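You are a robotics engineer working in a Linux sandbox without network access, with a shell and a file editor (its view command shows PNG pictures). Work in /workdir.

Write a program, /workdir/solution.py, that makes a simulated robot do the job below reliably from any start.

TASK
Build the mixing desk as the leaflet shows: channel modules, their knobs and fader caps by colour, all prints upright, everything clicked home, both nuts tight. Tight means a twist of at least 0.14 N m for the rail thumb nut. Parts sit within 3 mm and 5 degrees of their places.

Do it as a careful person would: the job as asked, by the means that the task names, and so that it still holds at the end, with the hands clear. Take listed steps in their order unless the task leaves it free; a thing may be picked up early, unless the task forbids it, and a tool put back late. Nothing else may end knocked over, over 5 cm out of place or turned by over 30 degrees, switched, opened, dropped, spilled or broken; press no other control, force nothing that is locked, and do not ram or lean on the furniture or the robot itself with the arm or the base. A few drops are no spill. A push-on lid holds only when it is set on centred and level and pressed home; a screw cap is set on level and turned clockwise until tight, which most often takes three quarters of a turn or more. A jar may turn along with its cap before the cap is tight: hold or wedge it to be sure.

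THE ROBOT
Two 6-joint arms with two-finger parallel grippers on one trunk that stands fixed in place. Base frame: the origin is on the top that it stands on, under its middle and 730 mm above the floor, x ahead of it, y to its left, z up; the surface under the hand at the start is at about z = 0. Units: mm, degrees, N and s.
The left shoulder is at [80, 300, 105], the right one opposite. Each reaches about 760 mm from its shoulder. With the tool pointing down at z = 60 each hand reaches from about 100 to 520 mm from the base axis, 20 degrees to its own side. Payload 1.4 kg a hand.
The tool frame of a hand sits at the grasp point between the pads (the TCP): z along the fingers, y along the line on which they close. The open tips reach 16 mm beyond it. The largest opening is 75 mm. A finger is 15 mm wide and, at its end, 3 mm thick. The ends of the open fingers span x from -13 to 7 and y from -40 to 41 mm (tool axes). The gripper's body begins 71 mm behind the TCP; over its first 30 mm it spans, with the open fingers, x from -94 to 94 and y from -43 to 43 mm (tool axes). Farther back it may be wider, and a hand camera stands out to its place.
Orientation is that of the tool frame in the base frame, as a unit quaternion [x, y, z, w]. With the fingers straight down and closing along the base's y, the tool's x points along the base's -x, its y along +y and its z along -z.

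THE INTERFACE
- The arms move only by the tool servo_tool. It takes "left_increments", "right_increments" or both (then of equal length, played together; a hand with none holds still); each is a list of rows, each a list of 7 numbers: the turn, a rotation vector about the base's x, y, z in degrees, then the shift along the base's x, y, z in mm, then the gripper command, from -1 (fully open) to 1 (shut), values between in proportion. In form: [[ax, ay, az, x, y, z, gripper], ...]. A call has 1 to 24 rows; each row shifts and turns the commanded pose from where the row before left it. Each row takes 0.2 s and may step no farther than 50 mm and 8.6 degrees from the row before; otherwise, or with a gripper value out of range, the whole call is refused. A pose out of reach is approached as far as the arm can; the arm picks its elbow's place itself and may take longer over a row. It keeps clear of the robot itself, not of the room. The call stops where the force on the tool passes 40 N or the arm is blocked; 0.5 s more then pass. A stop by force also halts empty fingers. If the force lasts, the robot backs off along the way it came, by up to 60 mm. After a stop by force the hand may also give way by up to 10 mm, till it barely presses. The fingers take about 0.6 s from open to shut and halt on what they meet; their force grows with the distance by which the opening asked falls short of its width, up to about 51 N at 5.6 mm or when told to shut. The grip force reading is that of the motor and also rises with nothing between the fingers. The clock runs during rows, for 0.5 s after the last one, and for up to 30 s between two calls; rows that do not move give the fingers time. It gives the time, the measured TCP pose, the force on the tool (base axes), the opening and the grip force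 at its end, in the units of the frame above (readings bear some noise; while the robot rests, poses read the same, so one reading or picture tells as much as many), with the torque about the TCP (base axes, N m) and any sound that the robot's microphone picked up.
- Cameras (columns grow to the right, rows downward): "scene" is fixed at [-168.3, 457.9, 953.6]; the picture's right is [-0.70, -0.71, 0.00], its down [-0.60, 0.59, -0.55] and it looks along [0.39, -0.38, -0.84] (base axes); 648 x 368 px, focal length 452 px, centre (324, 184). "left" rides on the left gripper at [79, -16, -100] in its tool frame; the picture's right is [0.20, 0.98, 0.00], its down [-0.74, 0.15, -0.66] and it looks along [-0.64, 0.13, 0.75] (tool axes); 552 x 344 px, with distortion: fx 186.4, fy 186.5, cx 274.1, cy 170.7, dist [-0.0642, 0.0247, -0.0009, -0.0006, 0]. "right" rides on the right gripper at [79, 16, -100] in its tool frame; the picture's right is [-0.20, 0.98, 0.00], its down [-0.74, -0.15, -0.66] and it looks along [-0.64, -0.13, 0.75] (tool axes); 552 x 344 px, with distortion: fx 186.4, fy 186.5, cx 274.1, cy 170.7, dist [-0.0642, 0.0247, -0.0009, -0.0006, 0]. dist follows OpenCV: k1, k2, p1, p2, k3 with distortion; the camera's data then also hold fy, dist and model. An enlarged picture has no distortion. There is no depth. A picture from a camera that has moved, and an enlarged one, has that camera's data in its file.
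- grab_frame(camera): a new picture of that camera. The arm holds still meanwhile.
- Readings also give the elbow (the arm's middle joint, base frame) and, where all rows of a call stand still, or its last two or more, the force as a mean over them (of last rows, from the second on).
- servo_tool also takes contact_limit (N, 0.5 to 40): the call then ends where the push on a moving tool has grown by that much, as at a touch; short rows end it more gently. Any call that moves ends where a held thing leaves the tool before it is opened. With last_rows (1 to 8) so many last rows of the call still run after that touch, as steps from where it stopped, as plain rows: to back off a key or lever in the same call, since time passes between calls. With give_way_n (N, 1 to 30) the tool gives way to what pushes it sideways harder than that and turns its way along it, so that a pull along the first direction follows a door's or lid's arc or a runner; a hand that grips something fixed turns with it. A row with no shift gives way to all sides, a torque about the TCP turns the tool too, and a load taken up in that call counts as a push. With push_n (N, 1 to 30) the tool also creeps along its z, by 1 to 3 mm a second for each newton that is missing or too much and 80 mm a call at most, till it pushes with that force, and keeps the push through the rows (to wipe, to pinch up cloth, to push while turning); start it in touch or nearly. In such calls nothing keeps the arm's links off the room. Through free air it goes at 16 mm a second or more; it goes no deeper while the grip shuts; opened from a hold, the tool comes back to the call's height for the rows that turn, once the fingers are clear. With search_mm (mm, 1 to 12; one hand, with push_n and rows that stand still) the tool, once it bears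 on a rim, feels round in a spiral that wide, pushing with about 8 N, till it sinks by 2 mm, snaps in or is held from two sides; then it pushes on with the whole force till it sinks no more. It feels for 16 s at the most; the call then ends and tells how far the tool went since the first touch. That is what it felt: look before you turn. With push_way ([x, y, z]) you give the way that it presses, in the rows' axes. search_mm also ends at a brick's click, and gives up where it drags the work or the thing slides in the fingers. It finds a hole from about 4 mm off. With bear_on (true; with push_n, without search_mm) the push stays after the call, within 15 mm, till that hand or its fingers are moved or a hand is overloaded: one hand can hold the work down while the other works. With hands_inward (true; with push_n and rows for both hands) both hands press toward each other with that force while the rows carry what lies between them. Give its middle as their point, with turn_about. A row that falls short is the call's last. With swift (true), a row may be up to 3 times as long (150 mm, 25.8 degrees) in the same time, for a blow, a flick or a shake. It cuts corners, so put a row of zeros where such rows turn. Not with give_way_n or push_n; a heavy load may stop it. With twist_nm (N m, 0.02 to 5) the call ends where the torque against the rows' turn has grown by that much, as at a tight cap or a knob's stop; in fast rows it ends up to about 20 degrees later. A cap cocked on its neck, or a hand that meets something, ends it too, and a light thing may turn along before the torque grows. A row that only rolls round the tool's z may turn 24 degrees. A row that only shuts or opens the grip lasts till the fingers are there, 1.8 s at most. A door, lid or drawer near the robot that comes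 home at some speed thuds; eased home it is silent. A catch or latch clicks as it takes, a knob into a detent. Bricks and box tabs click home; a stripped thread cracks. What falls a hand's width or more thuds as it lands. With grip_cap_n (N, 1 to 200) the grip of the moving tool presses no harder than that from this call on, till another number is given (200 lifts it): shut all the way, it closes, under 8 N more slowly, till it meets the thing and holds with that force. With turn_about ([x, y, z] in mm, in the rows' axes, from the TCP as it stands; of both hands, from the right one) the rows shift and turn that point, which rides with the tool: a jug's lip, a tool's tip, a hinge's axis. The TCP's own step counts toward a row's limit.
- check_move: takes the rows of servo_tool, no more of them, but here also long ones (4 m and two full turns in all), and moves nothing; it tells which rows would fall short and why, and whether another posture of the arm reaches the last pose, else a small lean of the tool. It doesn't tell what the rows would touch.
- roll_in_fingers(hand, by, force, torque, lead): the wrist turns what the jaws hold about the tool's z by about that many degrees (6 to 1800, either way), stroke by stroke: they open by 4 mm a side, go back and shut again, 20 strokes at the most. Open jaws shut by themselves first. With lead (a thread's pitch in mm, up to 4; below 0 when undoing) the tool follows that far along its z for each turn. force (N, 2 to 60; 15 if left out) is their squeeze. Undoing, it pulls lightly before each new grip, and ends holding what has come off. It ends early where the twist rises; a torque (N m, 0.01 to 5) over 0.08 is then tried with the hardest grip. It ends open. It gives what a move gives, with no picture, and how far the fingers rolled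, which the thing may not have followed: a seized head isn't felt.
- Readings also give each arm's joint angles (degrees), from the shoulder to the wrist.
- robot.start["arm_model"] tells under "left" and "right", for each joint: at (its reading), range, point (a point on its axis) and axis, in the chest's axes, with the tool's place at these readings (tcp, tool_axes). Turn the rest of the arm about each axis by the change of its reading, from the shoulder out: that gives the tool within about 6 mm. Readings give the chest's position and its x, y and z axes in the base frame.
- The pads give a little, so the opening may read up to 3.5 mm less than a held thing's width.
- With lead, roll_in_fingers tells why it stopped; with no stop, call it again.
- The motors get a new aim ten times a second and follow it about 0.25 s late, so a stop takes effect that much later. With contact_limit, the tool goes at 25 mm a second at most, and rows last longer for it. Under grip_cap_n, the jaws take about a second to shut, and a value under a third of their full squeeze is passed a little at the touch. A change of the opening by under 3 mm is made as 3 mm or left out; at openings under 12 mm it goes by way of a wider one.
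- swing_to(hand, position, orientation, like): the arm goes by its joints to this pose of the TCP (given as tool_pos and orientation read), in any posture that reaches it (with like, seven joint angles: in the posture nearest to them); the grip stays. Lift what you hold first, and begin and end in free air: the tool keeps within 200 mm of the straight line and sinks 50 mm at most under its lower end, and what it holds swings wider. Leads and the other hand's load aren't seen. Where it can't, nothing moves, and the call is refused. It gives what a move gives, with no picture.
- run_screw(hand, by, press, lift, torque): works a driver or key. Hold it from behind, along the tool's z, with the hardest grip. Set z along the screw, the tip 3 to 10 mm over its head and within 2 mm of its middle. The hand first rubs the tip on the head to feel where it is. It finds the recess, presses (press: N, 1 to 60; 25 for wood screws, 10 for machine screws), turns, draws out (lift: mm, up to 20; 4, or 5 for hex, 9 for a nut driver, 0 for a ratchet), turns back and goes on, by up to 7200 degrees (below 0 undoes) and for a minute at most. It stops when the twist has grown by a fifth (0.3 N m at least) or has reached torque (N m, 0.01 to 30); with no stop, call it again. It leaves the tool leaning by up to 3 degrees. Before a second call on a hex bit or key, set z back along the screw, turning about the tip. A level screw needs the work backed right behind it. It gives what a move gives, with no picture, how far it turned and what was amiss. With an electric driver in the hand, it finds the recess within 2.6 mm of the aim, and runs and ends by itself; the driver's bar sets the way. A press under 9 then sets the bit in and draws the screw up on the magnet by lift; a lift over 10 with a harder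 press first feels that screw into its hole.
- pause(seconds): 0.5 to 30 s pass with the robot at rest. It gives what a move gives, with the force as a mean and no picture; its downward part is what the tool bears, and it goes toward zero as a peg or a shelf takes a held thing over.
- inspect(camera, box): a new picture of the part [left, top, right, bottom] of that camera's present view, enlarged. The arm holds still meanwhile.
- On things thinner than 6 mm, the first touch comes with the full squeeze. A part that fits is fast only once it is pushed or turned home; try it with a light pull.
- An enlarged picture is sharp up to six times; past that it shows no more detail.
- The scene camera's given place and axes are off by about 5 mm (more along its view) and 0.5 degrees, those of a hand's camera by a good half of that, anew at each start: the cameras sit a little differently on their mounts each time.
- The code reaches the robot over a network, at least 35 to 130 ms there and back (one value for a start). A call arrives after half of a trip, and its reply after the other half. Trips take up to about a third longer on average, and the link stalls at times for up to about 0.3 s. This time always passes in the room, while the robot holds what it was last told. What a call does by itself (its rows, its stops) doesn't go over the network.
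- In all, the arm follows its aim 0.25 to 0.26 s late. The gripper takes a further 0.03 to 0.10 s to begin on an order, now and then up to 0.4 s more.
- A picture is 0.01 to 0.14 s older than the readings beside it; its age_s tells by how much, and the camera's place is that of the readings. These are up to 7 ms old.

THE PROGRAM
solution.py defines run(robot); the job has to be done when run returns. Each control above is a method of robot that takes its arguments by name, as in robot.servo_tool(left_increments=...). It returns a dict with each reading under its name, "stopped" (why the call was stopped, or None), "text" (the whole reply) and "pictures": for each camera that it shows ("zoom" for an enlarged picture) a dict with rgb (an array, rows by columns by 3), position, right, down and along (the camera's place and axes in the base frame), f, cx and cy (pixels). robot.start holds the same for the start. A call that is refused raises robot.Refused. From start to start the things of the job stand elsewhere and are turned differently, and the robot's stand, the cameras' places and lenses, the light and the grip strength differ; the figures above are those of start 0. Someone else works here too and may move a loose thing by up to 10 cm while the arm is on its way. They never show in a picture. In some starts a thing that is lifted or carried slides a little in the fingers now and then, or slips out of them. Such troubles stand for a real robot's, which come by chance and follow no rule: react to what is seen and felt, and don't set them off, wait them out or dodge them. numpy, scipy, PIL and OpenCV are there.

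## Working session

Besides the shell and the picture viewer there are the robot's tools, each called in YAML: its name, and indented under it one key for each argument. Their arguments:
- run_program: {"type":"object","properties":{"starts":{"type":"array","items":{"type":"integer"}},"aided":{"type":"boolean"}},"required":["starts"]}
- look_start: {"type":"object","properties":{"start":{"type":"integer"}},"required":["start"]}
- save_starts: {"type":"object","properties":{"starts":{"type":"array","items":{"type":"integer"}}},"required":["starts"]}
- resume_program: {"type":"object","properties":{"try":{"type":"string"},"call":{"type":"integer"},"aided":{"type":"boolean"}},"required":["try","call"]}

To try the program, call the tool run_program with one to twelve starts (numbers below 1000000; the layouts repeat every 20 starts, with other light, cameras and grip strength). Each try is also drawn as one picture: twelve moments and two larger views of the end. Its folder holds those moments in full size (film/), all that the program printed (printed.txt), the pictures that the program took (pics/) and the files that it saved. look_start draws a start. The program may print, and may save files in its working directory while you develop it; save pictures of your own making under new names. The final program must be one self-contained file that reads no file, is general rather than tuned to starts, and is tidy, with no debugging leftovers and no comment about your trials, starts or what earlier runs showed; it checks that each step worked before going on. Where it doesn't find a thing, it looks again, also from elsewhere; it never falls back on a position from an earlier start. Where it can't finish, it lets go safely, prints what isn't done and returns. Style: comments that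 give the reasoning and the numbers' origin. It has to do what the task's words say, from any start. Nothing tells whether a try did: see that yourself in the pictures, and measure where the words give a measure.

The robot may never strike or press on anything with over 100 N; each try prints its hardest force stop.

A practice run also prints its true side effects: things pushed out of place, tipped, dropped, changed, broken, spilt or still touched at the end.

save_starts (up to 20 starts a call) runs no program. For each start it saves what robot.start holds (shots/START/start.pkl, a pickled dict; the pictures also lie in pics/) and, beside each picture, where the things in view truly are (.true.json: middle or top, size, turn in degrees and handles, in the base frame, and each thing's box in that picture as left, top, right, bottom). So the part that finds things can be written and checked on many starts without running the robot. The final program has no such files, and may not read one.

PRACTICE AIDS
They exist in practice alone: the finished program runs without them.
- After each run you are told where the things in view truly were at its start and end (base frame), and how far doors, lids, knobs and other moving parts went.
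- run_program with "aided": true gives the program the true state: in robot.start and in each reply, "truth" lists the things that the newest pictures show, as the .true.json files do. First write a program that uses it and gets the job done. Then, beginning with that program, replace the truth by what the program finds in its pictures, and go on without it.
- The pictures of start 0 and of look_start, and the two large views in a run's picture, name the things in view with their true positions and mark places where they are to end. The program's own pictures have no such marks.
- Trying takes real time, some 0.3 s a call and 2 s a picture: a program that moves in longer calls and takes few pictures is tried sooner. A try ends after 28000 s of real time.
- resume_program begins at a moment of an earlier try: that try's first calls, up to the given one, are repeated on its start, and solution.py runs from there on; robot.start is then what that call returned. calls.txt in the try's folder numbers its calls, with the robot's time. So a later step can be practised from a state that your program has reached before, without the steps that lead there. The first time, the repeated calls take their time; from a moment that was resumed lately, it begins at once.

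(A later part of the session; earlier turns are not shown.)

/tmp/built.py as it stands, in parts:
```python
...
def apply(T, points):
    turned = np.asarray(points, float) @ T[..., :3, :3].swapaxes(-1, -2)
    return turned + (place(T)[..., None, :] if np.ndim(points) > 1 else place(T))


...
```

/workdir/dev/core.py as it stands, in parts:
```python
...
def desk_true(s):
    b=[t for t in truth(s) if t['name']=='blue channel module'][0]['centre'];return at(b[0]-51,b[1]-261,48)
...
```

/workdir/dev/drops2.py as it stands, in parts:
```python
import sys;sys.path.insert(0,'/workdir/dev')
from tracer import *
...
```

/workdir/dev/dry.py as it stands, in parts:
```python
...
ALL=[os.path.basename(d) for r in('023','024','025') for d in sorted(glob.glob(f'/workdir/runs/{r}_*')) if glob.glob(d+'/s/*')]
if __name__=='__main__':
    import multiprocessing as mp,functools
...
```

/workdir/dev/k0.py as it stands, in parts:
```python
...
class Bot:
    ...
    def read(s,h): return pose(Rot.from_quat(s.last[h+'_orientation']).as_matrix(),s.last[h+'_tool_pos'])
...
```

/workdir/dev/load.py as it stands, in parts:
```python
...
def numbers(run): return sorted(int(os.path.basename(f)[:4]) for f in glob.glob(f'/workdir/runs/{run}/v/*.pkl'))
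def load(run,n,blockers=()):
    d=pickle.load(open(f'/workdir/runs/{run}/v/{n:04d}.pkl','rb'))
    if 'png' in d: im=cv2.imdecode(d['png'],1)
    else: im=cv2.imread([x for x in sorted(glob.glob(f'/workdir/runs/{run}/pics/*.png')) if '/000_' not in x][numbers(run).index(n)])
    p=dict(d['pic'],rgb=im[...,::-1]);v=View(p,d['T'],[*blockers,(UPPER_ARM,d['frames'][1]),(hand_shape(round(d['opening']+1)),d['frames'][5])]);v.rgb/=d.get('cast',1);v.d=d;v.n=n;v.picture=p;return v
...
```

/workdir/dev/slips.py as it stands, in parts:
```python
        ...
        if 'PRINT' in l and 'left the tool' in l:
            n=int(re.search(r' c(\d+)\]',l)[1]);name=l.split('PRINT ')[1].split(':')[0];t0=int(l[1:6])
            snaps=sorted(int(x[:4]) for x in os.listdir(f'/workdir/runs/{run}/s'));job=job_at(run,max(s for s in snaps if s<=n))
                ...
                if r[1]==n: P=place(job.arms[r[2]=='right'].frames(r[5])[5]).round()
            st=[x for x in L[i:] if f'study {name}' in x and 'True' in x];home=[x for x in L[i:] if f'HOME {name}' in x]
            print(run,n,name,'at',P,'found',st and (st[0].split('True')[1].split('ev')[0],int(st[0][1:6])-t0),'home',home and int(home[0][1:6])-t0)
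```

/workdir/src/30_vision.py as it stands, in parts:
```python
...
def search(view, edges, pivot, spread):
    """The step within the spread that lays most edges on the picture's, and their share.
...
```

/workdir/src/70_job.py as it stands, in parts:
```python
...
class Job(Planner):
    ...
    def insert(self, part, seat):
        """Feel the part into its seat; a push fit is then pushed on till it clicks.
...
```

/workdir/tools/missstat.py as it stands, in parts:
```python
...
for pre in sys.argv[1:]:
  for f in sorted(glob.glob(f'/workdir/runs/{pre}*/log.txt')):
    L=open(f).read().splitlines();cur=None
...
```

run_program:
  starts: [117,119,109,102,103,104,105,108,113,116,118,110]
  aided: true

```text
start 117: the program ran to its end; ended at 2644 s after 1858 calls; force stops 0; side effects: none; picture: runs/038_start117/film.png
truly, at the start (base frame, mm): module clamp rail middle [132.0, 22.0, 16.0], turned 73.0 degrees; red channel module middle [379.0, 396.0, 34.0], turned -90.0 degrees; red channel knob middle [179.0, -184.0, 19.0], turned 78.0 degrees; red fader cap middle [143.0, 312.0, 13.0], turned -62.0 degrees; green channel module middle [379.0, 457.0, 34.0], turned -90.0 degrees; yellow channel module middle [379.0, 274.0, 34.0], turned -90.0 degrees; green channel knob middle [210.0, -136.0, 19.0], turned 8.0 degrees; green fader cap middle [217.0, 329.0, 18.0], turned 131.0 degrees; yellow fader cap middle [182.0, 439.0, 18.0], turned 1.0 degrees; blue channel module middle [379.0, 335.0, 34.0], turned -90.0 degrees; blue channel knob middle [223.0, -210.0, 19.0], turned -90.0 degrees; blue fader cap middle [133.0, 394.0, 8.0], turned 153.0 degrees; yellow channel knob middle [245.0, -294.0, 9.0], turned -76.0 degrees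; rail thumb nut middle [374.0, -144.0, 18.0], turned -105.0 degrees; rail thumb nut middle [343.0, -203.0, 18.0], turned 41.0 degrees; level meter module middle [433.0, -133.0, 29.0], turned -90.0 degrees
truly, at the end (base frame, mm): module clamp rail middle [365.0, 110.0, 66.0], turned 90.0 degrees; red channel module middle [304.0, 187.0, 59.0], turned -90.0 degrees; red channel knob middle [327.0, 187.0, 78.0], turned 53.0 degrees; red fader cap middle [265.0, 187.0, 77.0], turned -90.0 degrees; green channel module middle [304.0, 83.0, 59.0], turned -90.0 degrees; yellow channel module middle [304.0, 135.0, 59.0], turned -90.0 degrees; green channel knob middle [327.0, 83.0, 78.0], turned 180.0 degrees; green fader cap middle [265.0, 83.0, 77.0], turned 90.0 degrees; yellow fader cap middle [266.0, 135.0, 77.0], turned -90.0 degrees; blue channel module middle [304.0, 31.0, 59.0], turned -90.0 degrees; blue channel knob middle [327.0, 31.0, 78.0], turned -165.0 degrees; blue fader cap middle [265.0, 31.0, 77.0], turned 91.0 degrees; yellow channel knob middle [328.0, 135.0, 78.0], turned -77.0 degrees; rail thumb nut middle [366.0, 161.0, 83.0], turned -158.0 degrees; rail thumb nut middle [366.0, 57.0, 83.0], turned 147.0 degrees; level meter module middle [399.0, -30.0, 54.0], turned -90.0 degrees
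yellow module: it is not between the fingers as it should be
left nut: it is not between the fingers as it should be
left nut: it is not between the fingers as it should be
right nut: it is not between the fingers as it should be
green knob: it is not between the fingers as it should be
blue fader cap: it is not between the fingers as it should be
meter: it is not to be seen between the fingers
phones knob: it is not between the fingers as it should be
phones knob: it is not to be found
phones knob: it is not to be found
SKIP phones knob
aerial: it is not between the fingers as it should be
aerial: it is not to be found
TIME CAP

start 119: the program ran to its end; ended at 2807 s after 1897 calls; force stops 0; side effects: none; picture: runs/038_start119/film.png
truly, at the start (base frame, mm): module clamp rail middle [113.0, -58.0, 10.0], turned 86.0 degrees; red channel module middle [379.0, 246.0, 34.0], turned -90.0 degrees; red channel knob middle [186.0, -309.0, 19.0], turned 67.0 degrees; red fader cap middle [243.0, 124.0, 18.0], turned -82.0 degrees; green channel module middle [379.0, 307.0, 34.0], turned -90.0 degrees; yellow channel module middle [379.0, 124.0, 34.0], turned -90.0 degrees; green fader cap middle [142.0, 166.0, 8.0], turned 30.0 degrees; yellow fader cap middle [223.0, 355.0, 8.0], turned -86.0 degrees; blue channel module middle [379.0, 185.0, 34.0], turned -90.0 degrees; blue channel knob middle [145.0, -349.0, 9.0], turned -77.0 degrees; blue fader cap middle [147.0, 262.0, 13.0], turned 120.0 degrees; yellow channel knob middle [253.0, -428.0, 19.0], turned -62.0 degrees; rail thumb nut middle [353.0, -275.0, 18.0], turned -90.0 degrees; rail thumb nut middle [379.0, -312.0, 18.0], turned 178.0 degrees; level meter module middle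 [433.0, -283.0, 29.0], turned -90.0 degrees; plug-in battery pack middle [474.0, -413.0, 26.0], turned -58.0 degrees
truly, at the end (base frame, mm): module clamp rail middle [365.0, -40.0, 66.0], turned 90.0 degrees; red channel module middle [304.0, 37.0, 59.0], turned -90.0 degrees; green channel module middle [303.0, -67.0, 59.0], turned -90.0 degrees; yellow channel module middle [305.0, -15.0, 59.0], turned -90.0 degrees; green channel knob middle [327.0, -67.0, 78.0], turned 172.0 degrees; green fader cap middle [265.0, -67.0, 77.0], turned 90.0 degrees; yellow fader cap middle [266.0, -15.0, 77.0], turned 90.0 degrees; blue channel module middle [304.0, -119.0, 59.0], turned -90.0 degrees; blue channel knob middle [327.0, -119.0, 78.0], turned 131.0 degrees; blue fader cap middle [265.0, -119.0, 77.0], turned -90.0 degrees; rail thumb nut middle [366.0, -93.0, 83.0], turned 72.0 degrees; rail thumb nut middle [366.0, 11.0, 83.0], turned -125.0 degrees; plug-in battery pack middle [474.0, -413.0, 26.0], turned -59.0 degrees; stub aerial middle [353.0, -395.0, 59.0], turned -90.0 degrees; headphone level knob middle [288.0, -285.0, 19.0], turned -90.0 degrees; mixing desk case middle [328.0, -75.0, 50.0], turned -90.0 degrees
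blue module: it is not between the fingers as it should be
left nut: it is not between the fingers as it should be
left nut: it is not between the fingers as it should be
left nut: it is not to be found
right nut: it is not to be found
right nut: it is not between the fingers as it should be
yellow knob: it is not between the fingers as it should be
green knob: it is not between the fingers as it should be
TIME CAP

start 109: the program ran to its end; ended at 2420 s after 1836 calls; force stops 0; side effects: none; picture: runs/038_start109/film.png
truly, at the start (base frame, mm): module clamp rail middle [193.0, 60.0, 10.0], turned -87.0 degrees; red channel module middle [429.0, 446.0, 34.0], turned -90.0 degrees; red channel knob middle [193.0, -121.0, 9.0], turned 94.0 degrees; red fader cap middle [322.0, 308.0, 18.0], turned 113.0 degrees; green channel module middle [407.0, 544.0, 25.0], turned 90.0 degrees; yellow channel module middle [429.0, 324.0, 34.0], turned -90.0 degrees; green channel knob middle [260.0, -51.0, 19.0], turned -67.0 degrees; green fader cap middle [308.0, 394.0, 18.0], turned -21.0 degrees; blue channel module middle [429.0, 385.0, 34.0], turned -90.0 degrees; blue channel knob middle [228.0, -149.0, 19.0], turned 101.0 degrees; blue fader cap middle [229.0, 415.0, 18.0], turned 38.0 degrees; yellow channel knob middle [239.0, -198.0, 19.0], turned -88.0 degrees; rail thumb nut middle [403.0, -75.0, 18.0], turned -90.0 degrees; rail thumb nut middle [380.0, -115.0, 18.0], turned -83.0 degrees; level meter module middle [483.0, -83.0, 29.0], turned -90.0 degrees; plug-in battery pack middle [558.0, -136.0, 29.0], turned 130.0 degrees
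truly, at the end (base frame, mm): module clamp rail middle [415.0, 160.0, 66.0], turned 90.0 degrees; red channel module middle [353.0, 237.0, 59.0], turned -90.0 degrees; red channel knob middle [377.0, 237.0, 78.0], turned 86.0 degrees; red fader cap middle [314.0, 237.0, 78.0], turned 88.0 degrees; green channel module middle [354.0, 133.0, 59.0], turned -90.0 degrees; yellow channel module middle [353.0, 185.0, 59.0], turned -90.0 degrees; green channel knob middle [377.0, 133.0, 78.0], turned -71.0 degrees; green fader cap middle [308.0, 394.0, 18.0], turned -21.0 degrees; yellow fader cap middle [198.0, 466.0, 14.0], turned 40.0 degrees; blue channel module middle [354.0, 81.0, 59.0], turned -90.0 degrees; blue channel knob middle [377.0, 81.0, 78.0], turned 125.0 degrees; blue fader cap middle [229.0, 415.0, 18.0], turned 38.0 degrees; yellow channel knob middle [377.0, 185.0, 78.0], turned 81.0 degrees; rail thumb nut middle [436.0, 41.0, 56.0], turned -102.0 degrees; rail thumb nut middle [416.0, 211.0, 83.0], turned -23.0 degrees; level meter module middle [483.0, -83.0, 29.0], turned -90.0 degrees
left nut: it is not between the fingers as it should be
left nut: it is not to be found
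right nut: it is no longer where it was
right nut: it is not to be found
right nut: it is not to be found
SKIP right nut
red fader cap: it is not between the fingers as it should be
TIME CAP

start 102: the program ran to its end; ended at 2537 s after 2116 calls; force stops 1, the hardest at 40 N; side effects: none; picture: runs/038_start102/film.png
truly, at the start (base frame, mm): module clamp rail middle [139.0, -117.0, 10.0], turned 104.0 degrees; red channel module middle [429.0, 246.0, 34.0], turned -90.0 degrees; red fader cap middle [231.0, 37.0, 18.0], turned 164.0 degrees; green channel module middle [429.0, 307.0, 34.0], turned -90.0 degrees; yellow channel module middle [429.0, 124.0, 34.0], turned -90.0 degrees; green fader cap middle [187.0, 160.0, 8.0], turned -177.0 degrees; blue channel module middle [429.0, 185.0, 34.0], turned -90.0 degrees; blue fader cap middle [248.0, 208.0, 18.0], turned 47.0 degrees; rail thumb nut middle [403.0, -275.0, 18.0], turned -90.0 degrees; rail thumb nut middle [430.0, -328.0, 18.0], turned 130.0 degrees; level meter module middle [483.0, -283.0, 29.0], turned -90.0 degrees; plug-in battery pack middle [380.0, -340.0, 29.0], turned 89.0 degrees; stub aerial middle [403.0, -395.0, 59.0], turned -90.0 degrees; headphone level knob middle [353.0, -263.0, 19.0], turned 92.0 degrees; large master knob middle [324.0, -376.0, 20.0], turned -123.0 degrees; mixing desk case middle [378.0, -75.0, 50.0], turned -90.0 degrees
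truly, at the end (base frame, mm): module clamp rail middle [416.0, -41.0, 66.0], turned 90.0 degrees; red channel module middle [354.0, 37.0, 59.0], turned -90.0 degrees; red fader cap middle [231.0, 37.0, 18.0], turned 164.0 degrees; green channel module middle [355.0, -67.0, 59.0], turned -90.0 degrees; yellow channel module middle [355.0, -15.0, 59.0], turned -90.0 degrees; green fader cap middle [187.0, 160.0, 8.0], turned -177.0 degrees; yellow fader cap middle [267.0, 354.0, 8.0], turned 171.0 degrees; blue channel module middle [355.0, -119.0, 59.0], turned -90.0 degrees; blue fader cap middle [248.0, 208.0, 18.0], turned 47.0 degrees; yellow channel knob middle [305.0, -41.0, 57.0], turned -90.0 degrees; rail thumb nut middle [417.0, 11.0, 90.0], turned -117.0 degrees; rail thumb nut middle [350.0, -485.0, 8.0], turned -172.0 degrees; level meter module middle [483.0, -283.0, 29.0], turned -90.0 degrees; plug-in battery pack middle [380.0, -340.0, 29.0], turned 89.0 degrees; stub aerial middle [403.0, -395.0, 59.0], turned -90.0 degrees; headphone level knob middle [353.0, -263.0, 19.0], turned 92.0 degrees
left nut: it is not between the fingers as it should be
left nut: it is not to be found
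left nut: it meets something above its seat
left nut: it does not go in
left nut: it meets something above its seat
left nut: it meets something above its seat
left nut: it meets something above its seat
left nut: it meets something above its seat
left nut: it meets something above its seat
left nut: it does not go in
left nut: it meets something above its seat
left nut: it meets something above its seat
SKIP left nut
right nut: it is not to be found
right nut: it is not to be found
SKIP right nut
yellow knob: it is not between the fingers as it should be
TIME CAP

start 103: the program ran to its end; ended at 1884 s after 1233 calls; force stops 0; side effects: none; picture: runs/038_start103/film.png
truly, at the start (base frame, mm): module clamp rail middle [139.0, -91.0, 10.0], turned -69.0 degrees; red channel module middle [429.0, 246.0, 34.0], turned -90.0 degrees; red channel knob middle [273.0, -313.0, 19.0], turned -90.0 degrees; red fader cap middle [271.0, 114.0, 18.0], turned -17.0 degrees; green channel module middle [406.0, 335.0, 26.0], turned 90.0 degrees; yellow channel module middle [429.0, 124.0, 34.0], turned -90.0 degrees; green channel knob middle [233.0, -263.0, 19.0], turned -116.0 degrees; green fader cap middle [316.0, 174.0, 18.0], turned 153.0 degrees; yellow fader cap middle [293.0, 307.0, 18.0], turned -95.0 degrees; blue channel module middle [429.0, 185.0, 34.0], turned -90.0 degrees; blue channel knob middle [189.0, -354.0, 9.0], turned 90.0 degrees; blue fader cap middle [233.0, 289.0, 18.0], turned -107.0 degrees; yellow channel knob middle [213.0, -411.0, 19.0], turned 47.0 degrees; rail thumb nut middle [403.0, -275.0, 18.0], turned -90.0 degrees; rail thumb nut middle [403.0, -335.0, 18.0], turned -90.0 degrees; level meter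 module middle [483.0, -283.0, 29.0], turned -90.0 degrees
truly, at the end (base frame, mm): module clamp rail middle [416.0, -40.0, 66.0], turned 90.0 degrees; red channel module middle [354.0, 37.0, 59.0], turned -90.0 degrees; red channel knob middle [377.0, 37.0, 78.0], turned 128.0 degrees; red fader cap middle [315.0, 37.0, 77.0], turned -90.0 degrees; green channel module middle [354.0, -67.0, 59.0], turned -90.0 degrees; yellow channel module middle [355.0, -15.0, 59.0], turned -90.0 degrees; green channel knob middle [377.0, -67.0, 78.0], turned 40.0 degrees; green fader cap middle [315.0, -67.0, 77.0], turned -89.0 degrees; yellow fader cap middle [316.0, -15.0, 77.0], turned -89.0 degrees; blue channel module middle [354.0, -119.0, 59.0], turned -90.0 degrees; blue fader cap middle [315.0, -119.0, 77.0], turned 90.0 degrees; yellow channel knob middle [378.0, -15.0, 78.0], turned -112.0 degrees; rail thumb nut middle [416.0, 11.0, 83.0], turned 106.0 degrees; rail thumb nut middle [416.0, -93.0, 83.0], turned -80.0 degrees; level meter module middle [450.0, -180.0, 54.0], turned -90.0 degrees; plug-in battery pack middle [464.0, -45.0, 56.0], turned -90.0 degrees
left nut: it is not between the fingers as it should be
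green fader cap: it is not between the fingers as it should be
blue fader cap: it is not between the fingers as it should be
meter: it is not between the fingers as it should be
master knob: it is not between the fingers as it should be
phones knob: it is not between the fingers as it should be
aerial: stopped in row 7 (right hand): the held thing left the tool; the commanded pose is now the measured on
The desk is built.

start 104: the program ran to its end; ended at 2396 s after 1638 calls; force stops 0; side effects: none; picture: runs/038_start104/film.png
truly, at the start (base frame, mm): module clamp rail middle [171.0, 12.0, 9.0], turned 77.0 degrees; red channel module middle [429.0, 346.0, 34.0], turned -90.0 degrees; red channel knob middle [248.0, -195.0, 19.0], turned 155.0 degrees; red fader cap middle [193.0, 178.0, 8.0], turned -108.0 degrees; green channel module middle [429.0, 407.0, 34.0], turned -90.0 degrees; yellow channel module middle [429.0, 224.0, 34.0], turned -90.0 degrees; green channel knob middle [166.0, -165.0, 9.0], turned 117.0 degrees; green fader cap middle [219.0, 239.0, 18.0], turned 40.0 degrees; yellow fader cap middle [221.0, 407.0, 18.0], turned 133.0 degrees; blue channel module middle [429.0, 285.0, 34.0], turned -90.0 degrees; blue channel knob middle [197.0, -248.0, 9.0], turned -170.0 degrees; blue fader cap middle [219.0, 365.0, 18.0], turned -142.0 degrees; yellow channel knob middle [207.0, -339.0, 9.0], turned 155.0 degrees; rail thumb nut middle [403.0, -175.0, 18.0], turned -90.0 degrees; rail thumb nut middle [438.0, -238.0, 18.0], turned -120.0 degrees; level meter module middle [483.0, -183.0, 29.0], turned -90.0 degrees
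truly, at the end (base frame, mm): module clamp rail middle [416.0, 59.0, 66.0], turned -90.0 degrees; red channel module middle [353.0, 137.0, 59.0], turned -90.0 degrees; red channel knob middle [377.0, 137.0, 78.0], turned 58.0 degrees; red fader cap middle [315.0, 137.0, 77.0], turned -90.0 degrees; green channel module middle [354.0, 33.0, 59.0], turned -90.0 degrees; yellow channel module middle [354.0, 85.0, 59.0], turned -90.0 degrees; green channel knob middle [377.0, 33.0, 78.0], turned 166.0 degrees; green fader cap middle [315.0, 33.0, 77.0], turned -93.0 degrees; yellow fader cap middle [315.0, 85.0, 77.0], turned 90.0 degrees; blue channel module middle [354.0, -19.0, 59.0], turned -90.0 degrees; blue channel knob middle [377.0, -19.0, 78.0], turned 145.0 degrees; blue fader cap middle [315.0, -19.0, 77.0], turned 90.0 degrees; yellow channel knob middle [377.0, 85.0, 78.0], turned 28.0 degrees; rail thumb nut middle [416.0, 111.0, 83.0], turned 73.0 degrees; rail thumb nut middle [416.0, 7.0, 83.0], turned 13.0 degrees; level meter module middle [450.0, -80.0, 54.0], turned -90.0 degrees
right nut: it is no longer where it was
blue knob: it is not between the fingers as it should be
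green fader cap: it is not between the fingers as it should be
green fader cap: stopped in row 19 (left hand): the held thing left the tool; the commanded pose is now the me
battery: stopped in row 18 (left hand): the held thing left the tool; the commanded pose is now the measured o
battery: the left arm cannot reach
meter: it is not to be seen between the fingers
master knob: it is not between the fingers as it should be
phones knob: it is not between the fingers as it should be
aerial: it is not between the fingers as it should be
aerial: stopped in row 2 (left hand): the arm was blocked; the commanded pose is now the measured one
The desk is built.

start 105: the program ran to its end; ended at 2506 s after 1890 calls; force stops 0; side effects: none; picture: runs/038_start105/film.png
truly, at the start (base frame, mm): module clamp rail middle [169.0, 7.0, 16.0], turned 58.0 degrees; red channel module middle [429.0, 346.0, 34.0], turned -90.0 degrees; red channel knob middle [266.0, -191.0, 19.0], turned -59.0 degrees; red fader cap middle [210.0, 202.0, 18.0], turned 55.0 degrees; green channel module middle [429.0, 407.0, 34.0], turned -90.0 degrees; yellow channel module middle [429.0, 224.0, 34.0], turned -90.0 degrees; green channel knob middle [196.0, -113.0, 9.0], turned 46.0 degrees; green fader cap middle [215.0, 300.0, 18.0], turned -166.0 degrees; yellow fader cap middle [199.0, 419.0, 14.0], turned -127.0 degrees; blue channel module middle [429.0, 285.0, 34.0], turned -90.0 degrees; blue channel knob middle [295.0, -260.0, 19.0], turned 99.0 degrees; yellow channel knob middle [295.0, -303.0, 19.0], turned 83.0 degrees; rail thumb nut middle [416.0, -157.0, 18.0], turned -133.0 degrees; rail thumb nut middle [383.0, -250.0, 18.0], turned 156.0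 degrees; level meter module middle [483.0, -183.0, 29.0], turned -90.0 degrees; plug-in battery pack middle [538.0, -280.0, 27.0], turned 67.0 degrees
truly, at the end (base frame, mm): module clamp rail middle [416.0, 59.0, 66.0], turned 90.0 degrees; red channel module middle [354.0, 137.0, 59.0], turned -90.0 degrees; red channel knob middle [266.0, -191.0, 19.0], turned -59.0 degrees; red fader cap middle [210.0, 202.0, 18.0], turned 55.0 degrees; green channel module middle [354.0, 33.0, 59.0], turned -90.0 degrees; yellow channel module middle [354.0, 85.0, 59.0], turned -90.0 degrees; green channel knob middle [196.0, -113.0, 9.0], turned 46.0 degrees; green fader cap middle [215.0, 300.0, 18.0], turned -166.0 degrees; yellow fader cap middle [199.0, 419.0, 14.0], turned -128.0 degrees; blue channel module middle [354.0, -19.0, 59.0], turned -90.0 degrees; blue channel knob middle [295.0, -260.0, 19.0], turned 99.0 degrees; blue fader cap middle [185.0, 360.0, 8.0], turned 45.0 degrees; yellow channel knob middle [295.0, -303.0, 19.0], turned 83.0 degrees; rail thumb nut middle [390.0, -13.0, 78.0], turned 98.0 degrees; rail thumb nut middle [149.0, -11.0, 8.0], turned -79.0 degrees; level meter module middle [483.0, -183.0, 29.0], turned -90.0 degrees
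left nut: it is no longer where it was
left nut: it is not between the fingers as it should be
left nut: it is not to be found
left nut: it meets something above its seat
left nut: it meets something above its seat
left nut: it meets something above its seat
left nut: it meets something above its seat
left nut: it meets something above its seat
left nut: it meets something above its seat
left nut: it meets something above its seat
left nut: it meets something above its seat
left nut: it meets something above its seat
SKIP left nut
right nut: it is not to be found
right nut: it is not between the fingers as it should be
right nut: it is no longer where it was
TIME CAP

start 108: the program ran to its end; ended at 2437 s after 1403 calls; force stops 0; side effects: none; picture: runs/038_start108/film.png
truly, at the start (base frame, mm): module clamp rail middle [179.0, -20.0, 10.0], turned 89.0 degrees; red channel module middle [429.0, 246.0, 34.0], turned -90.0 degrees; red channel knob middle [299.0, -307.0, 19.0], turned 109.0 degrees; red fader cap middle [211.0, 148.0, 18.0], turned -174.0 degrees; green channel module middle [421.0, 331.0, 27.0], turned 67.0 degrees; yellow channel module middle [429.0, 124.0, 34.0], turned -90.0 degrees; green channel knob middle [227.0, -210.0, 19.0], turned 117.0 degrees; green fader cap middle [220.0, 202.0, 18.0], turned -130.0 degrees; yellow fader cap middle [257.0, 320.0, 18.0], turned 175.0 degrees; blue channel module middle [429.0, 185.0, 34.0], turned -90.0 degrees; blue fader cap middle [293.0, 246.0, 18.0], turned -100.0 degrees; rail thumb nut middle [403.0, -275.0, 18.0], turned -90.0 degrees; rail thumb nut middle [432.0, -326.0, 18.0], turned -94.0 degrees; level meter module middle [483.0, -283.0, 29.0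], turned -90.0 degrees; plug-in battery pack middle [477.0, -356.0, 30.0], turned -91.0 degrees; stub aerial middle [403.0, -395.0, 59.0], turned -90.0 degrees
truly, at the end (base frame, mm): module clamp rail middle [415.0, -40.0, 66.0], turned 90.0 degrees; red channel module middle [353.0, 37.0, 59.0], turned -90.0 degrees; red fader cap middle [314.0, 37.0, 77.0], turned -90.0 degrees; green channel module middle [353.0, -67.0, 59.0], turned -90.0 degrees; yellow channel module middle [354.0, -15.0, 59.0], turned -90.0 degrees; green channel knob middle [377.0, -67.0, 78.0], turned 172.0 degrees; green fader cap middle [315.0, -67.0, 77.0], turned 90.0 degrees; yellow fader cap middle [315.0, -15.0, 77.0], turned -90.0 degrees; blue channel module middle [355.0, -119.0, 59.0], turned -90.0 degrees; blue channel knob middle [378.0, -119.0, 78.0], turned 178.0 degrees; blue fader cap middle [316.0, -119.0, 77.0], turned 91.0 degrees; yellow channel knob middle [377.0, -15.0, 78.0], turned -85.0 degrees; rail thumb nut middle [416.0, -93.0, 83.0], turned 88.0 degrees; level meter module middle [463.0, -197.0, 63.0], turned -89.0 degrees; plug-in battery pack middle [464.0, -45.0, 56.0], turned -90.0 degrees; stub aerial middle [403.0, -395.0, 59.0], turned -90.0 degrees
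left nut: it is not between the fingers as it should be
yellow knob: the desk is not where it was
yellow fader cap: it is not between the fingers as it should be
yellow fader cap: it does not go in
green fader cap: it is not between the fingers as it should be
blue fader cap: it is not between the fingers as it should be
meter: it is not between the fingers as it should be
TIME CAP

start 113: the program ran to its end; ended at 2444 s after 1755 calls; force stops 0; side effects: none; picture: runs/038_start113/film.png
truly, at the start (base frame, mm): module clamp rail middle [183.0, 52.0, 17.0], turned 59.0 degrees; red channel module middle [429.0, 346.0, 34.0], turned -90.0 degrees; red channel knob middle [262.0, -219.0, 19.0], turned -86.0 degrees; red fader cap middle [281.0, 229.0, 18.0], turned -146.0 degrees; green channel module middle [429.0, 407.0, 34.0], turned -90.0 degrees; yellow channel module middle [429.0, 224.0, 34.0], turned -90.0 degrees; green fader cap middle [239.0, 263.0, 18.0], turned 121.0 degrees; yellow fader cap middle [190.0, 370.0, 8.0], turned 163.0 degrees; blue channel module middle [429.0, 285.0, 34.0], turned -90.0 degrees; blue channel knob middle [236.0, -257.0, 19.0], turned 134.0 degrees; blue fader cap middle [240.0, 316.0, 18.0], turned -39.0 degrees; yellow channel knob middle [245.0, -295.0, 19.0], turned 100.0 degrees; rail thumb nut middle [423.0, -161.0, 18.0], turned -57.0 degrees; rail thumb nut middle [446.0, -246.0, 18.0], turned 179.0 degrees; level meter module middle [533.0, -196.0, 27.0], turned -179.0 degrees; plug-in battery pack middle [542.0, -351.0, 16.0], turned -176.0 degrees
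truly, at the end (base frame, mm): module clamp rail middle [415.0, 60.0, 66.0], turned 90.0 degrees; red channel module middle [354.0, 137.0, 59.0], turned -90.0 degrees; red fader cap middle [315.0, 137.0, 78.0], turned -90.0 degrees; green channel module middle [354.0, 33.0, 59.0], turned -90.0 degrees; yellow channel module middle [354.0, 85.0, 59.0], turned -90.0 degrees; green channel knob middle [377.0, 33.0, 78.0], turned 53.0 degrees; green fader cap middle [239.0, 263.0, 18.0], turned 121.0 degrees; yellow fader cap middle [190.0, 370.0, 8.0], turned 163.0 degrees; blue channel module middle [355.0, -19.0, 59.0], turned -90.0 degrees; blue channel knob middle [378.0, -19.0, 78.0], turned 118.0 degrees; blue fader cap middle [240.0, 316.0, 18.0], turned -39.0 degrees; yellow channel knob middle [378.0, 85.0, 78.0], turned 82.0 degrees; rail thumb nut middle [416.0, 111.0, 83.0], turned 95.0 degrees; rail thumb nut middle [416.0, 7.0, 83.0], turned -148.0 degrees; level meter module middle [533.0, -196.0, 27.0], turned -179.0 degrees; plug-in battery pack middle [542.0, -351.0, 16.0], turned -176.0 degrees
right nut: it is not between the fingers as it should be
red knob: it is not between the fingers as it should be
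red knob: it is not to be found
red knob: it is not to be found
SKIP red knob
blue knob: it is not between the fingers as it should be
red fader cap: it is not between the fingers as it should be
red fader cap: it is not to be found
TIME CAP

start 116: the program ran to its end; ended at 2650 s after 1920 calls; force stops 0; side effects: none; picture: runs/038_start116/film.png
truly, at the start (base frame, mm): module clamp rail middle [180.0, -123.0, 17.0], turned -131.0 degrees; red channel module middle [429.0, 246.0, 34.0], turned -90.0 degrees; red channel knob middle [195.0, -328.0, 9.0], turned -86.0 degrees; red fader cap middle [224.0, 116.0, 18.0], turned -49.0 degrees; green channel module middle [429.0, 307.0, 34.0], turned -90.0 degrees; yellow channel module middle [429.0, 124.0, 34.0], turned -90.0 degrees; green channel knob middle [199.0, -266.0, 9.0], turned 20.0 degrees; green fader cap middle [199.0, 229.0, 14.0], turned -55.0 degrees; yellow fader cap middle [295.0, 287.0, 18.0], turned 4.0 degrees; blue channel module middle [429.0, 185.0, 34.0], turned -90.0 degrees; blue channel knob middle [273.0, -360.0, 19.0], turned -90.0 degrees; blue fader cap middle [293.0, 246.0, 18.0], turned -100.0 degrees; yellow channel knob middle [230.0, -416.0, 19.0], turned 82.0 degrees; rail thumb nut middle [370.0, -254.0, 18.0], turned 0.0 degrees; rail thumb nut middle [411.0, -359.0, 18.0], turned -135.0 degrees; level meter module middle [448.0, -282.0, 25.0], turned -135.0 degrees
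truly, at the end (base frame, mm): module clamp rail middle [416.0, -40.0, 66.0], turned -90.0 degrees; red channel module middle [354.0, 37.0, 59.0], turned -90.0 degrees; red channel knob middle [377.0, 37.0, 78.0], turned -177.0 degrees; red fader cap middle [315.0, 37.0, 77.0], turned 91.0 degrees; green channel module middle [354.0, -67.0, 59.0], turned -90.0 degrees; yellow channel module middle [354.0, -15.0, 59.0], turned -90.0 degrees; green channel knob middle [377.0, -67.0, 78.0], turned -28.0 degrees; green fader cap middle [315.0, -67.0, 77.0], turned 90.0 degrees; yellow fader cap middle [315.0, -15.0, 77.0], turned 90.0 degrees; blue channel module middle [354.0, -119.0, 59.0], turned -90.0 degrees; blue channel knob middle [378.0, -119.0, 78.0], turned -101.0 degrees; blue fader cap middle [316.0, -119.0, 77.0], turned 90.0 degrees; yellow channel knob middle [377.0, -15.0, 78.0], turned -33.0 degrees; rail thumb nut middle [416.0, 11.0, 83.0], turned -144.0 degrees; level meter module middle [449.0, -180.0, 54.0], turned -90.0 degrees; stub aerial middle [403.0, -395.0, 59.0], turned -90.0 degrees
left nut: it is not between the fingers as it should be
left nut: it is not to be found
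left nut: it is not to be seen between the fingers
yellow knob: it is not between the fingers as it should be
red fader cap: it is not between the fingers as it should be
battery: stopped in row 9 (right hand): the held thing left the tool; the commanded pose is now the measured o
master knob: it is not between the fingers as it should be
master knob: it is not to be found
TIME CAP

start 118: the program ran to its end; ended at 2245 s after 1474 calls; force stops 0; side effects: none; picture: runs/038_start118/film.png
truly, at the start (base frame, mm): module clamp rail middle [177.0, 30.0, 17.0], turned 58.0 degrees; red channel module middle [429.0, 246.0, 34.0], turned -90.0 degrees; red channel knob middle [273.0, -313.0, 19.0], turned -90.0 degrees; green channel module middle [429.0, 307.0, 34.0], turned -90.0 degrees; yellow channel module middle [429.0, 124.0, 34.0], turned -90.0 degrees; green channel knob middle [225.0, -236.0, 19.0], turned -67.0 degrees; green fader cap middle [241.0, 198.0, 18.0], turned 178.0 degrees; yellow fader cap middle [227.0, 311.0, 18.0], turned 50.0 degrees; blue channel module middle [429.0, 185.0, 34.0], turned -90.0 degrees; blue channel knob middle [238.0, -353.0, 19.0], turned -72.0 degrees; blue fader cap middle [258.0, 242.0, 18.0], turned -54.0 degrees; yellow channel knob middle [273.0, -407.0, 19.0], turned -90.0 degrees; rail thumb nut middle [431.0, -278.0, 18.0], turned 159.0 degrees; rail thumb nut middle [439.0, -387.0, 18.0], turned 110.0 degrees; level meter module middle [483.0, -283.0, 29.0], turned -90.0 degrees; plug-in battery pack middle [578.0, -301.0, 29.0], turned 2.0 degrees
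truly, at the end (base frame, mm): module clamp rail middle [416.0, -40.0, 66.0], turned -90.0 degrees; red channel module middle [353.0, 37.0, 59.0], turned -90.0 degrees; red channel knob middle [376.0, 37.0, 78.0], turned 146.0 degrees; red fader cap middle [314.0, 37.0, 77.0], turned 90.0 degrees; green channel module middle [353.0, -67.0, 59.0], turned -90.0 degrees; yellow channel module middle [354.0, -15.0, 59.0], turned -90.0 degrees; green channel knob middle [377.0, -67.0, 78.0], turned -15.0 degrees; green fader cap middle [315.0, -67.0, 77.0], turned -90.0 degrees; yellow fader cap middle [316.0, -15.0, 77.0], turned 91.0 degrees; blue channel module middle [354.0, -119.0, 59.0], turned -90.0 degrees; blue channel knob middle [377.0, -119.0, 78.0], turned -114.0 degrees; blue fader cap middle [315.0, -119.0, 77.0], turned 90.0 degrees; yellow channel knob middle [378.0, -15.0, 78.0], turned 137.0 degrees; rail thumb nut middle [416.0, -93.0, 83.0], turned 2.0 degrees; rail thumb nut middle [416.0, 11.0, 83.0], turned 70.0 degrees; level meter module middle [451.0, -180.0, 54.0], turned -90.0 degrees
left nut: it is not between the fingers as it should be
green knob: it is not between the fingers as it should be
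aerial: it is not between the fingers as it should be
aerial: it is not to be found
aerial: it is not to be found
SKIP aerial
The desk is built.

start 110: the program ran to its end; ended at 2347 s after 1744 calls; force stops 0; side effects: none; picture: runs/038_start110/film.png
truly, at the start (base frame, mm): module clamp rail middle [152.0, -71.0, 10.0], turned -93.0 degrees; red channel module middle [429.0, 146.0, 34.0], turned -90.0 degrees; red channel knob middle [216.0, -436.0, 19.0], turned -135.0 degrees; red fader cap middle [261.0, 17.0, 18.0], turned 21.0 degrees; green channel module middle [416.0, 225.0, 32.0], turned -66.0 degrees; yellow channel module middle [429.0, 24.0, 34.0], turned -90.0 degrees; green channel knob middle [210.0, -388.0, 19.0], turned -79.0 degrees; green fader cap middle [227.0, 56.0, 18.0], turned -5.0 degrees; yellow fader cap middle [246.0, 198.0, 18.0], turned -165.0 degrees; blue channel module middle [429.0, 85.0, 34.0], turned -90.0 degrees; blue channel knob middle [273.0, -460.0, 19.0], turned -90.0 degrees; blue fader cap middle [200.0, 135.0, 15.0], turned -114.0 degrees; yellow channel knob middle [217.0, -520.0, 19.0], turned 133.0 degrees; rail thumb nut middle [400.0, -364.0, 18.0], turned -2.0 degrees; rail thumb nut middle [402.0, -422.0, 18.0], turned 32.0 degrees; level meter module middle [471.0, -384.0, 29.0], turned 52.0 degrees
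truly, at the end (base frame, mm): module clamp rail middle [415.0, -140.0, 66.0], turned 90.0 degrees; red channel module middle [354.0, -63.0, 59.0], turned -90.0 degrees; red channel knob middle [377.0, -63.0, 78.0], turned -169.0 degrees; red fader cap middle [315.0, -63.0, 77.0], turned -90.0 degrees; green channel module middle [355.0, -167.0, 59.0], turned -90.0 degrees; yellow channel module middle [355.0, -115.0, 59.0], turned -90.0 degrees; green channel knob middle [378.0, -167.0, 78.0], turned 36.0 degrees; green fader cap middle [316.0, -167.0, 77.0], turned -90.0 degrees; yellow fader cap middle [316.0, -115.0, 77.0], turned 88.0 degrees; blue channel module middle [354.0, -219.0, 59.0], turned -90.0 degrees; blue channel knob middle [377.0, -219.0, 78.0], turned 165.0 degrees; blue fader cap middle [315.0, -219.0, 77.0], turned 90.0 degrees; yellow channel knob middle [378.0, -115.0, 78.0], turned -148.0 degrees; rail thumb nut middle [416.0, -89.0, 83.0], turned -135.0 degrees; rail thumb nut middle [416.0, -193.0, 83.0], turned -155.0 degrees; level meter module middle [449.0, -280.0, 54.0], turned -90.0 degrees
right nut: it is not between the fingers as it should be
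red knob: it is not between the fingers as it should be
green knob: it is not between the fingers as it should be
phones knob: it is not between the fingers as it should be
phones knob: it is not to be found
phones knob: it is not to be found
SKIP phones knob
aerial: it is not between the fingers as it should be
aerial: BUG AttributeError("'NoneType' object has no attribute 'play'")
TIME CAP
```

```bash
cd /workdir; grep -A30 "BUG Trace" runs/038_start110/log.txt | grep File | tail -1; cat > tools/dropstat.py <<'E'
import sys,re;sys.path.insert(0,'/workdir/dev')
from load import *
TRUE={'battery':'plug-in battery pack','meter':'level meter module','phones knob':'headphone level knob','master knob':'large master knob','aerial':'stub aerial','rail':'module clamp rail','left nut':'rail thumb nut','right nut':'rail thumb nut'}
def true_name(n): return TRUE.get(n) or n.replace(' knob',' channel knob').replace(' module',' channel module')
def drops(prefix):
  for d in sorted(glob.glob(f'/workdir/runs/{prefix}_*')):
    run=os.path.basename(d);s=int(run.split('start')[1]);L=open(d+'/log.txt').read().splitlines();ns=numbers(run)
    for i,l in enumerate(L):
        m=re.search(r'c(\d+)\] DROP (.*?) \d+ \d+ ',l)
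        if not m: continue
        n,name=int(m[1]),m[2];nxt=[x for x in L[i:] if f'choose {name}' in x or f'SKIP {name}' in x or 'TIME CAP' in x or f'HOME {name}' in x]
        e=int(re.search(r'c(\d+)\]',nxt[0])[1]);seen={}
        for k in [k for k in ns if n+3<k<=max(e,n+30)][:60]:
            for t in pickle.load(open(f'{d}/v/{k:04d}.pkl','rb'))['truth'] or []:
                if t['name']==true_name(name): seen[tuple(apply(inv(desk_true(s)),np.array(t['centre'],float)).round(-0).astype(int).tolist())]=t
        yield run,name,n,e,nxt[0].split('] ')[1][:4],seen
if __name__=='__main__':
    for run,name,n,e,how,seen in drops(sys.argv[1]):
        if e-n>35 or how!='choo': print(run[-3:],name,n,e-n,how,[(k,t['tilt']) for k,t in seen.items()][:3])
        else: print('.',end='')
E
python tools/dropstat.py 038
```

```text
  File "/workdir/dev/tracer.py", line 41, in g
102 left nut 364 317 choo [((38, 87, 42), 0), ((52, -252, -30), 0)]
.102 yellow knob 2071 45 PRIN [((-73, 35, 9), 90)]
103 left nut 359 74 choo [((64, -30, 8), 0), ((25, -259, -30), 0)]
..103 meter 969 48 choo [((96, -165, -6), 52)]
...104 green fader cap 814 48 choo [((-58, 84, 29), 66)]
..104 master knob 1267 36 choo []
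104 phones knob 1339 43 choo []
104 aerial 1424 48 choo []
105 left nut 303 465 choo [((38, 87, 42), 0), ((5, -274, -30), 0)]
..108 yellow fader cap 792 51 choo [((-79, 87, 23), 136)]
.108 blue fader cap 1079 77 choo [((-62, -43, 30), 0)]
108 meter 1231 172 PRIN [((85, -121, 15), 23)]
109 left nut 274 376 choo [((58, -83, 8), 0), ((2, -239, -30), 0)]
109 red fader cap 1663 173 PRIN [((-64, 113, 30), 0)]
110 right nut 364 59 choo [((38, 87, 35), 0), ((41, -35, 35), 0)]
110 red knob 516 70 choo [((93, -97, 9), 87)]
.110 meter 910 60 HOME [((72, -104, 15), 1), ((72, -101, 17), 0), ((72, -102, 19), 1)]
110 phones knob 1012 418 PRIN []
110 aerial 1457 194 choo []
.113 red knob 608 660 PRIN [((19, 87, 9), 180)]
.113 red fader cap 1407 348 PRIN [((-63, 113, 30), 0)]
116 left nut 402 311 choo [((93, -63, 8), 180), ((33, -283, -30), 0)]
.116 yellow knob 1158 129 choo [((-5, -232, -29), 0)]
.116 master knob 1648 272 PRIN []
.......117 phones knob 1175 419 PRIN []
117 aerial 1613 245 PRIN []
.118 green knob 613 93 choo [((9, 1, 29), 88)]
.118 aerial 1080 392 PRIN []
.119 left nut 344 40 choo [((98, -29, 10), 90), ((51, -236, -30), 0)]
.119 yellow knob 1308 80 choo [((-49, 55, 29), 90)]
...
```

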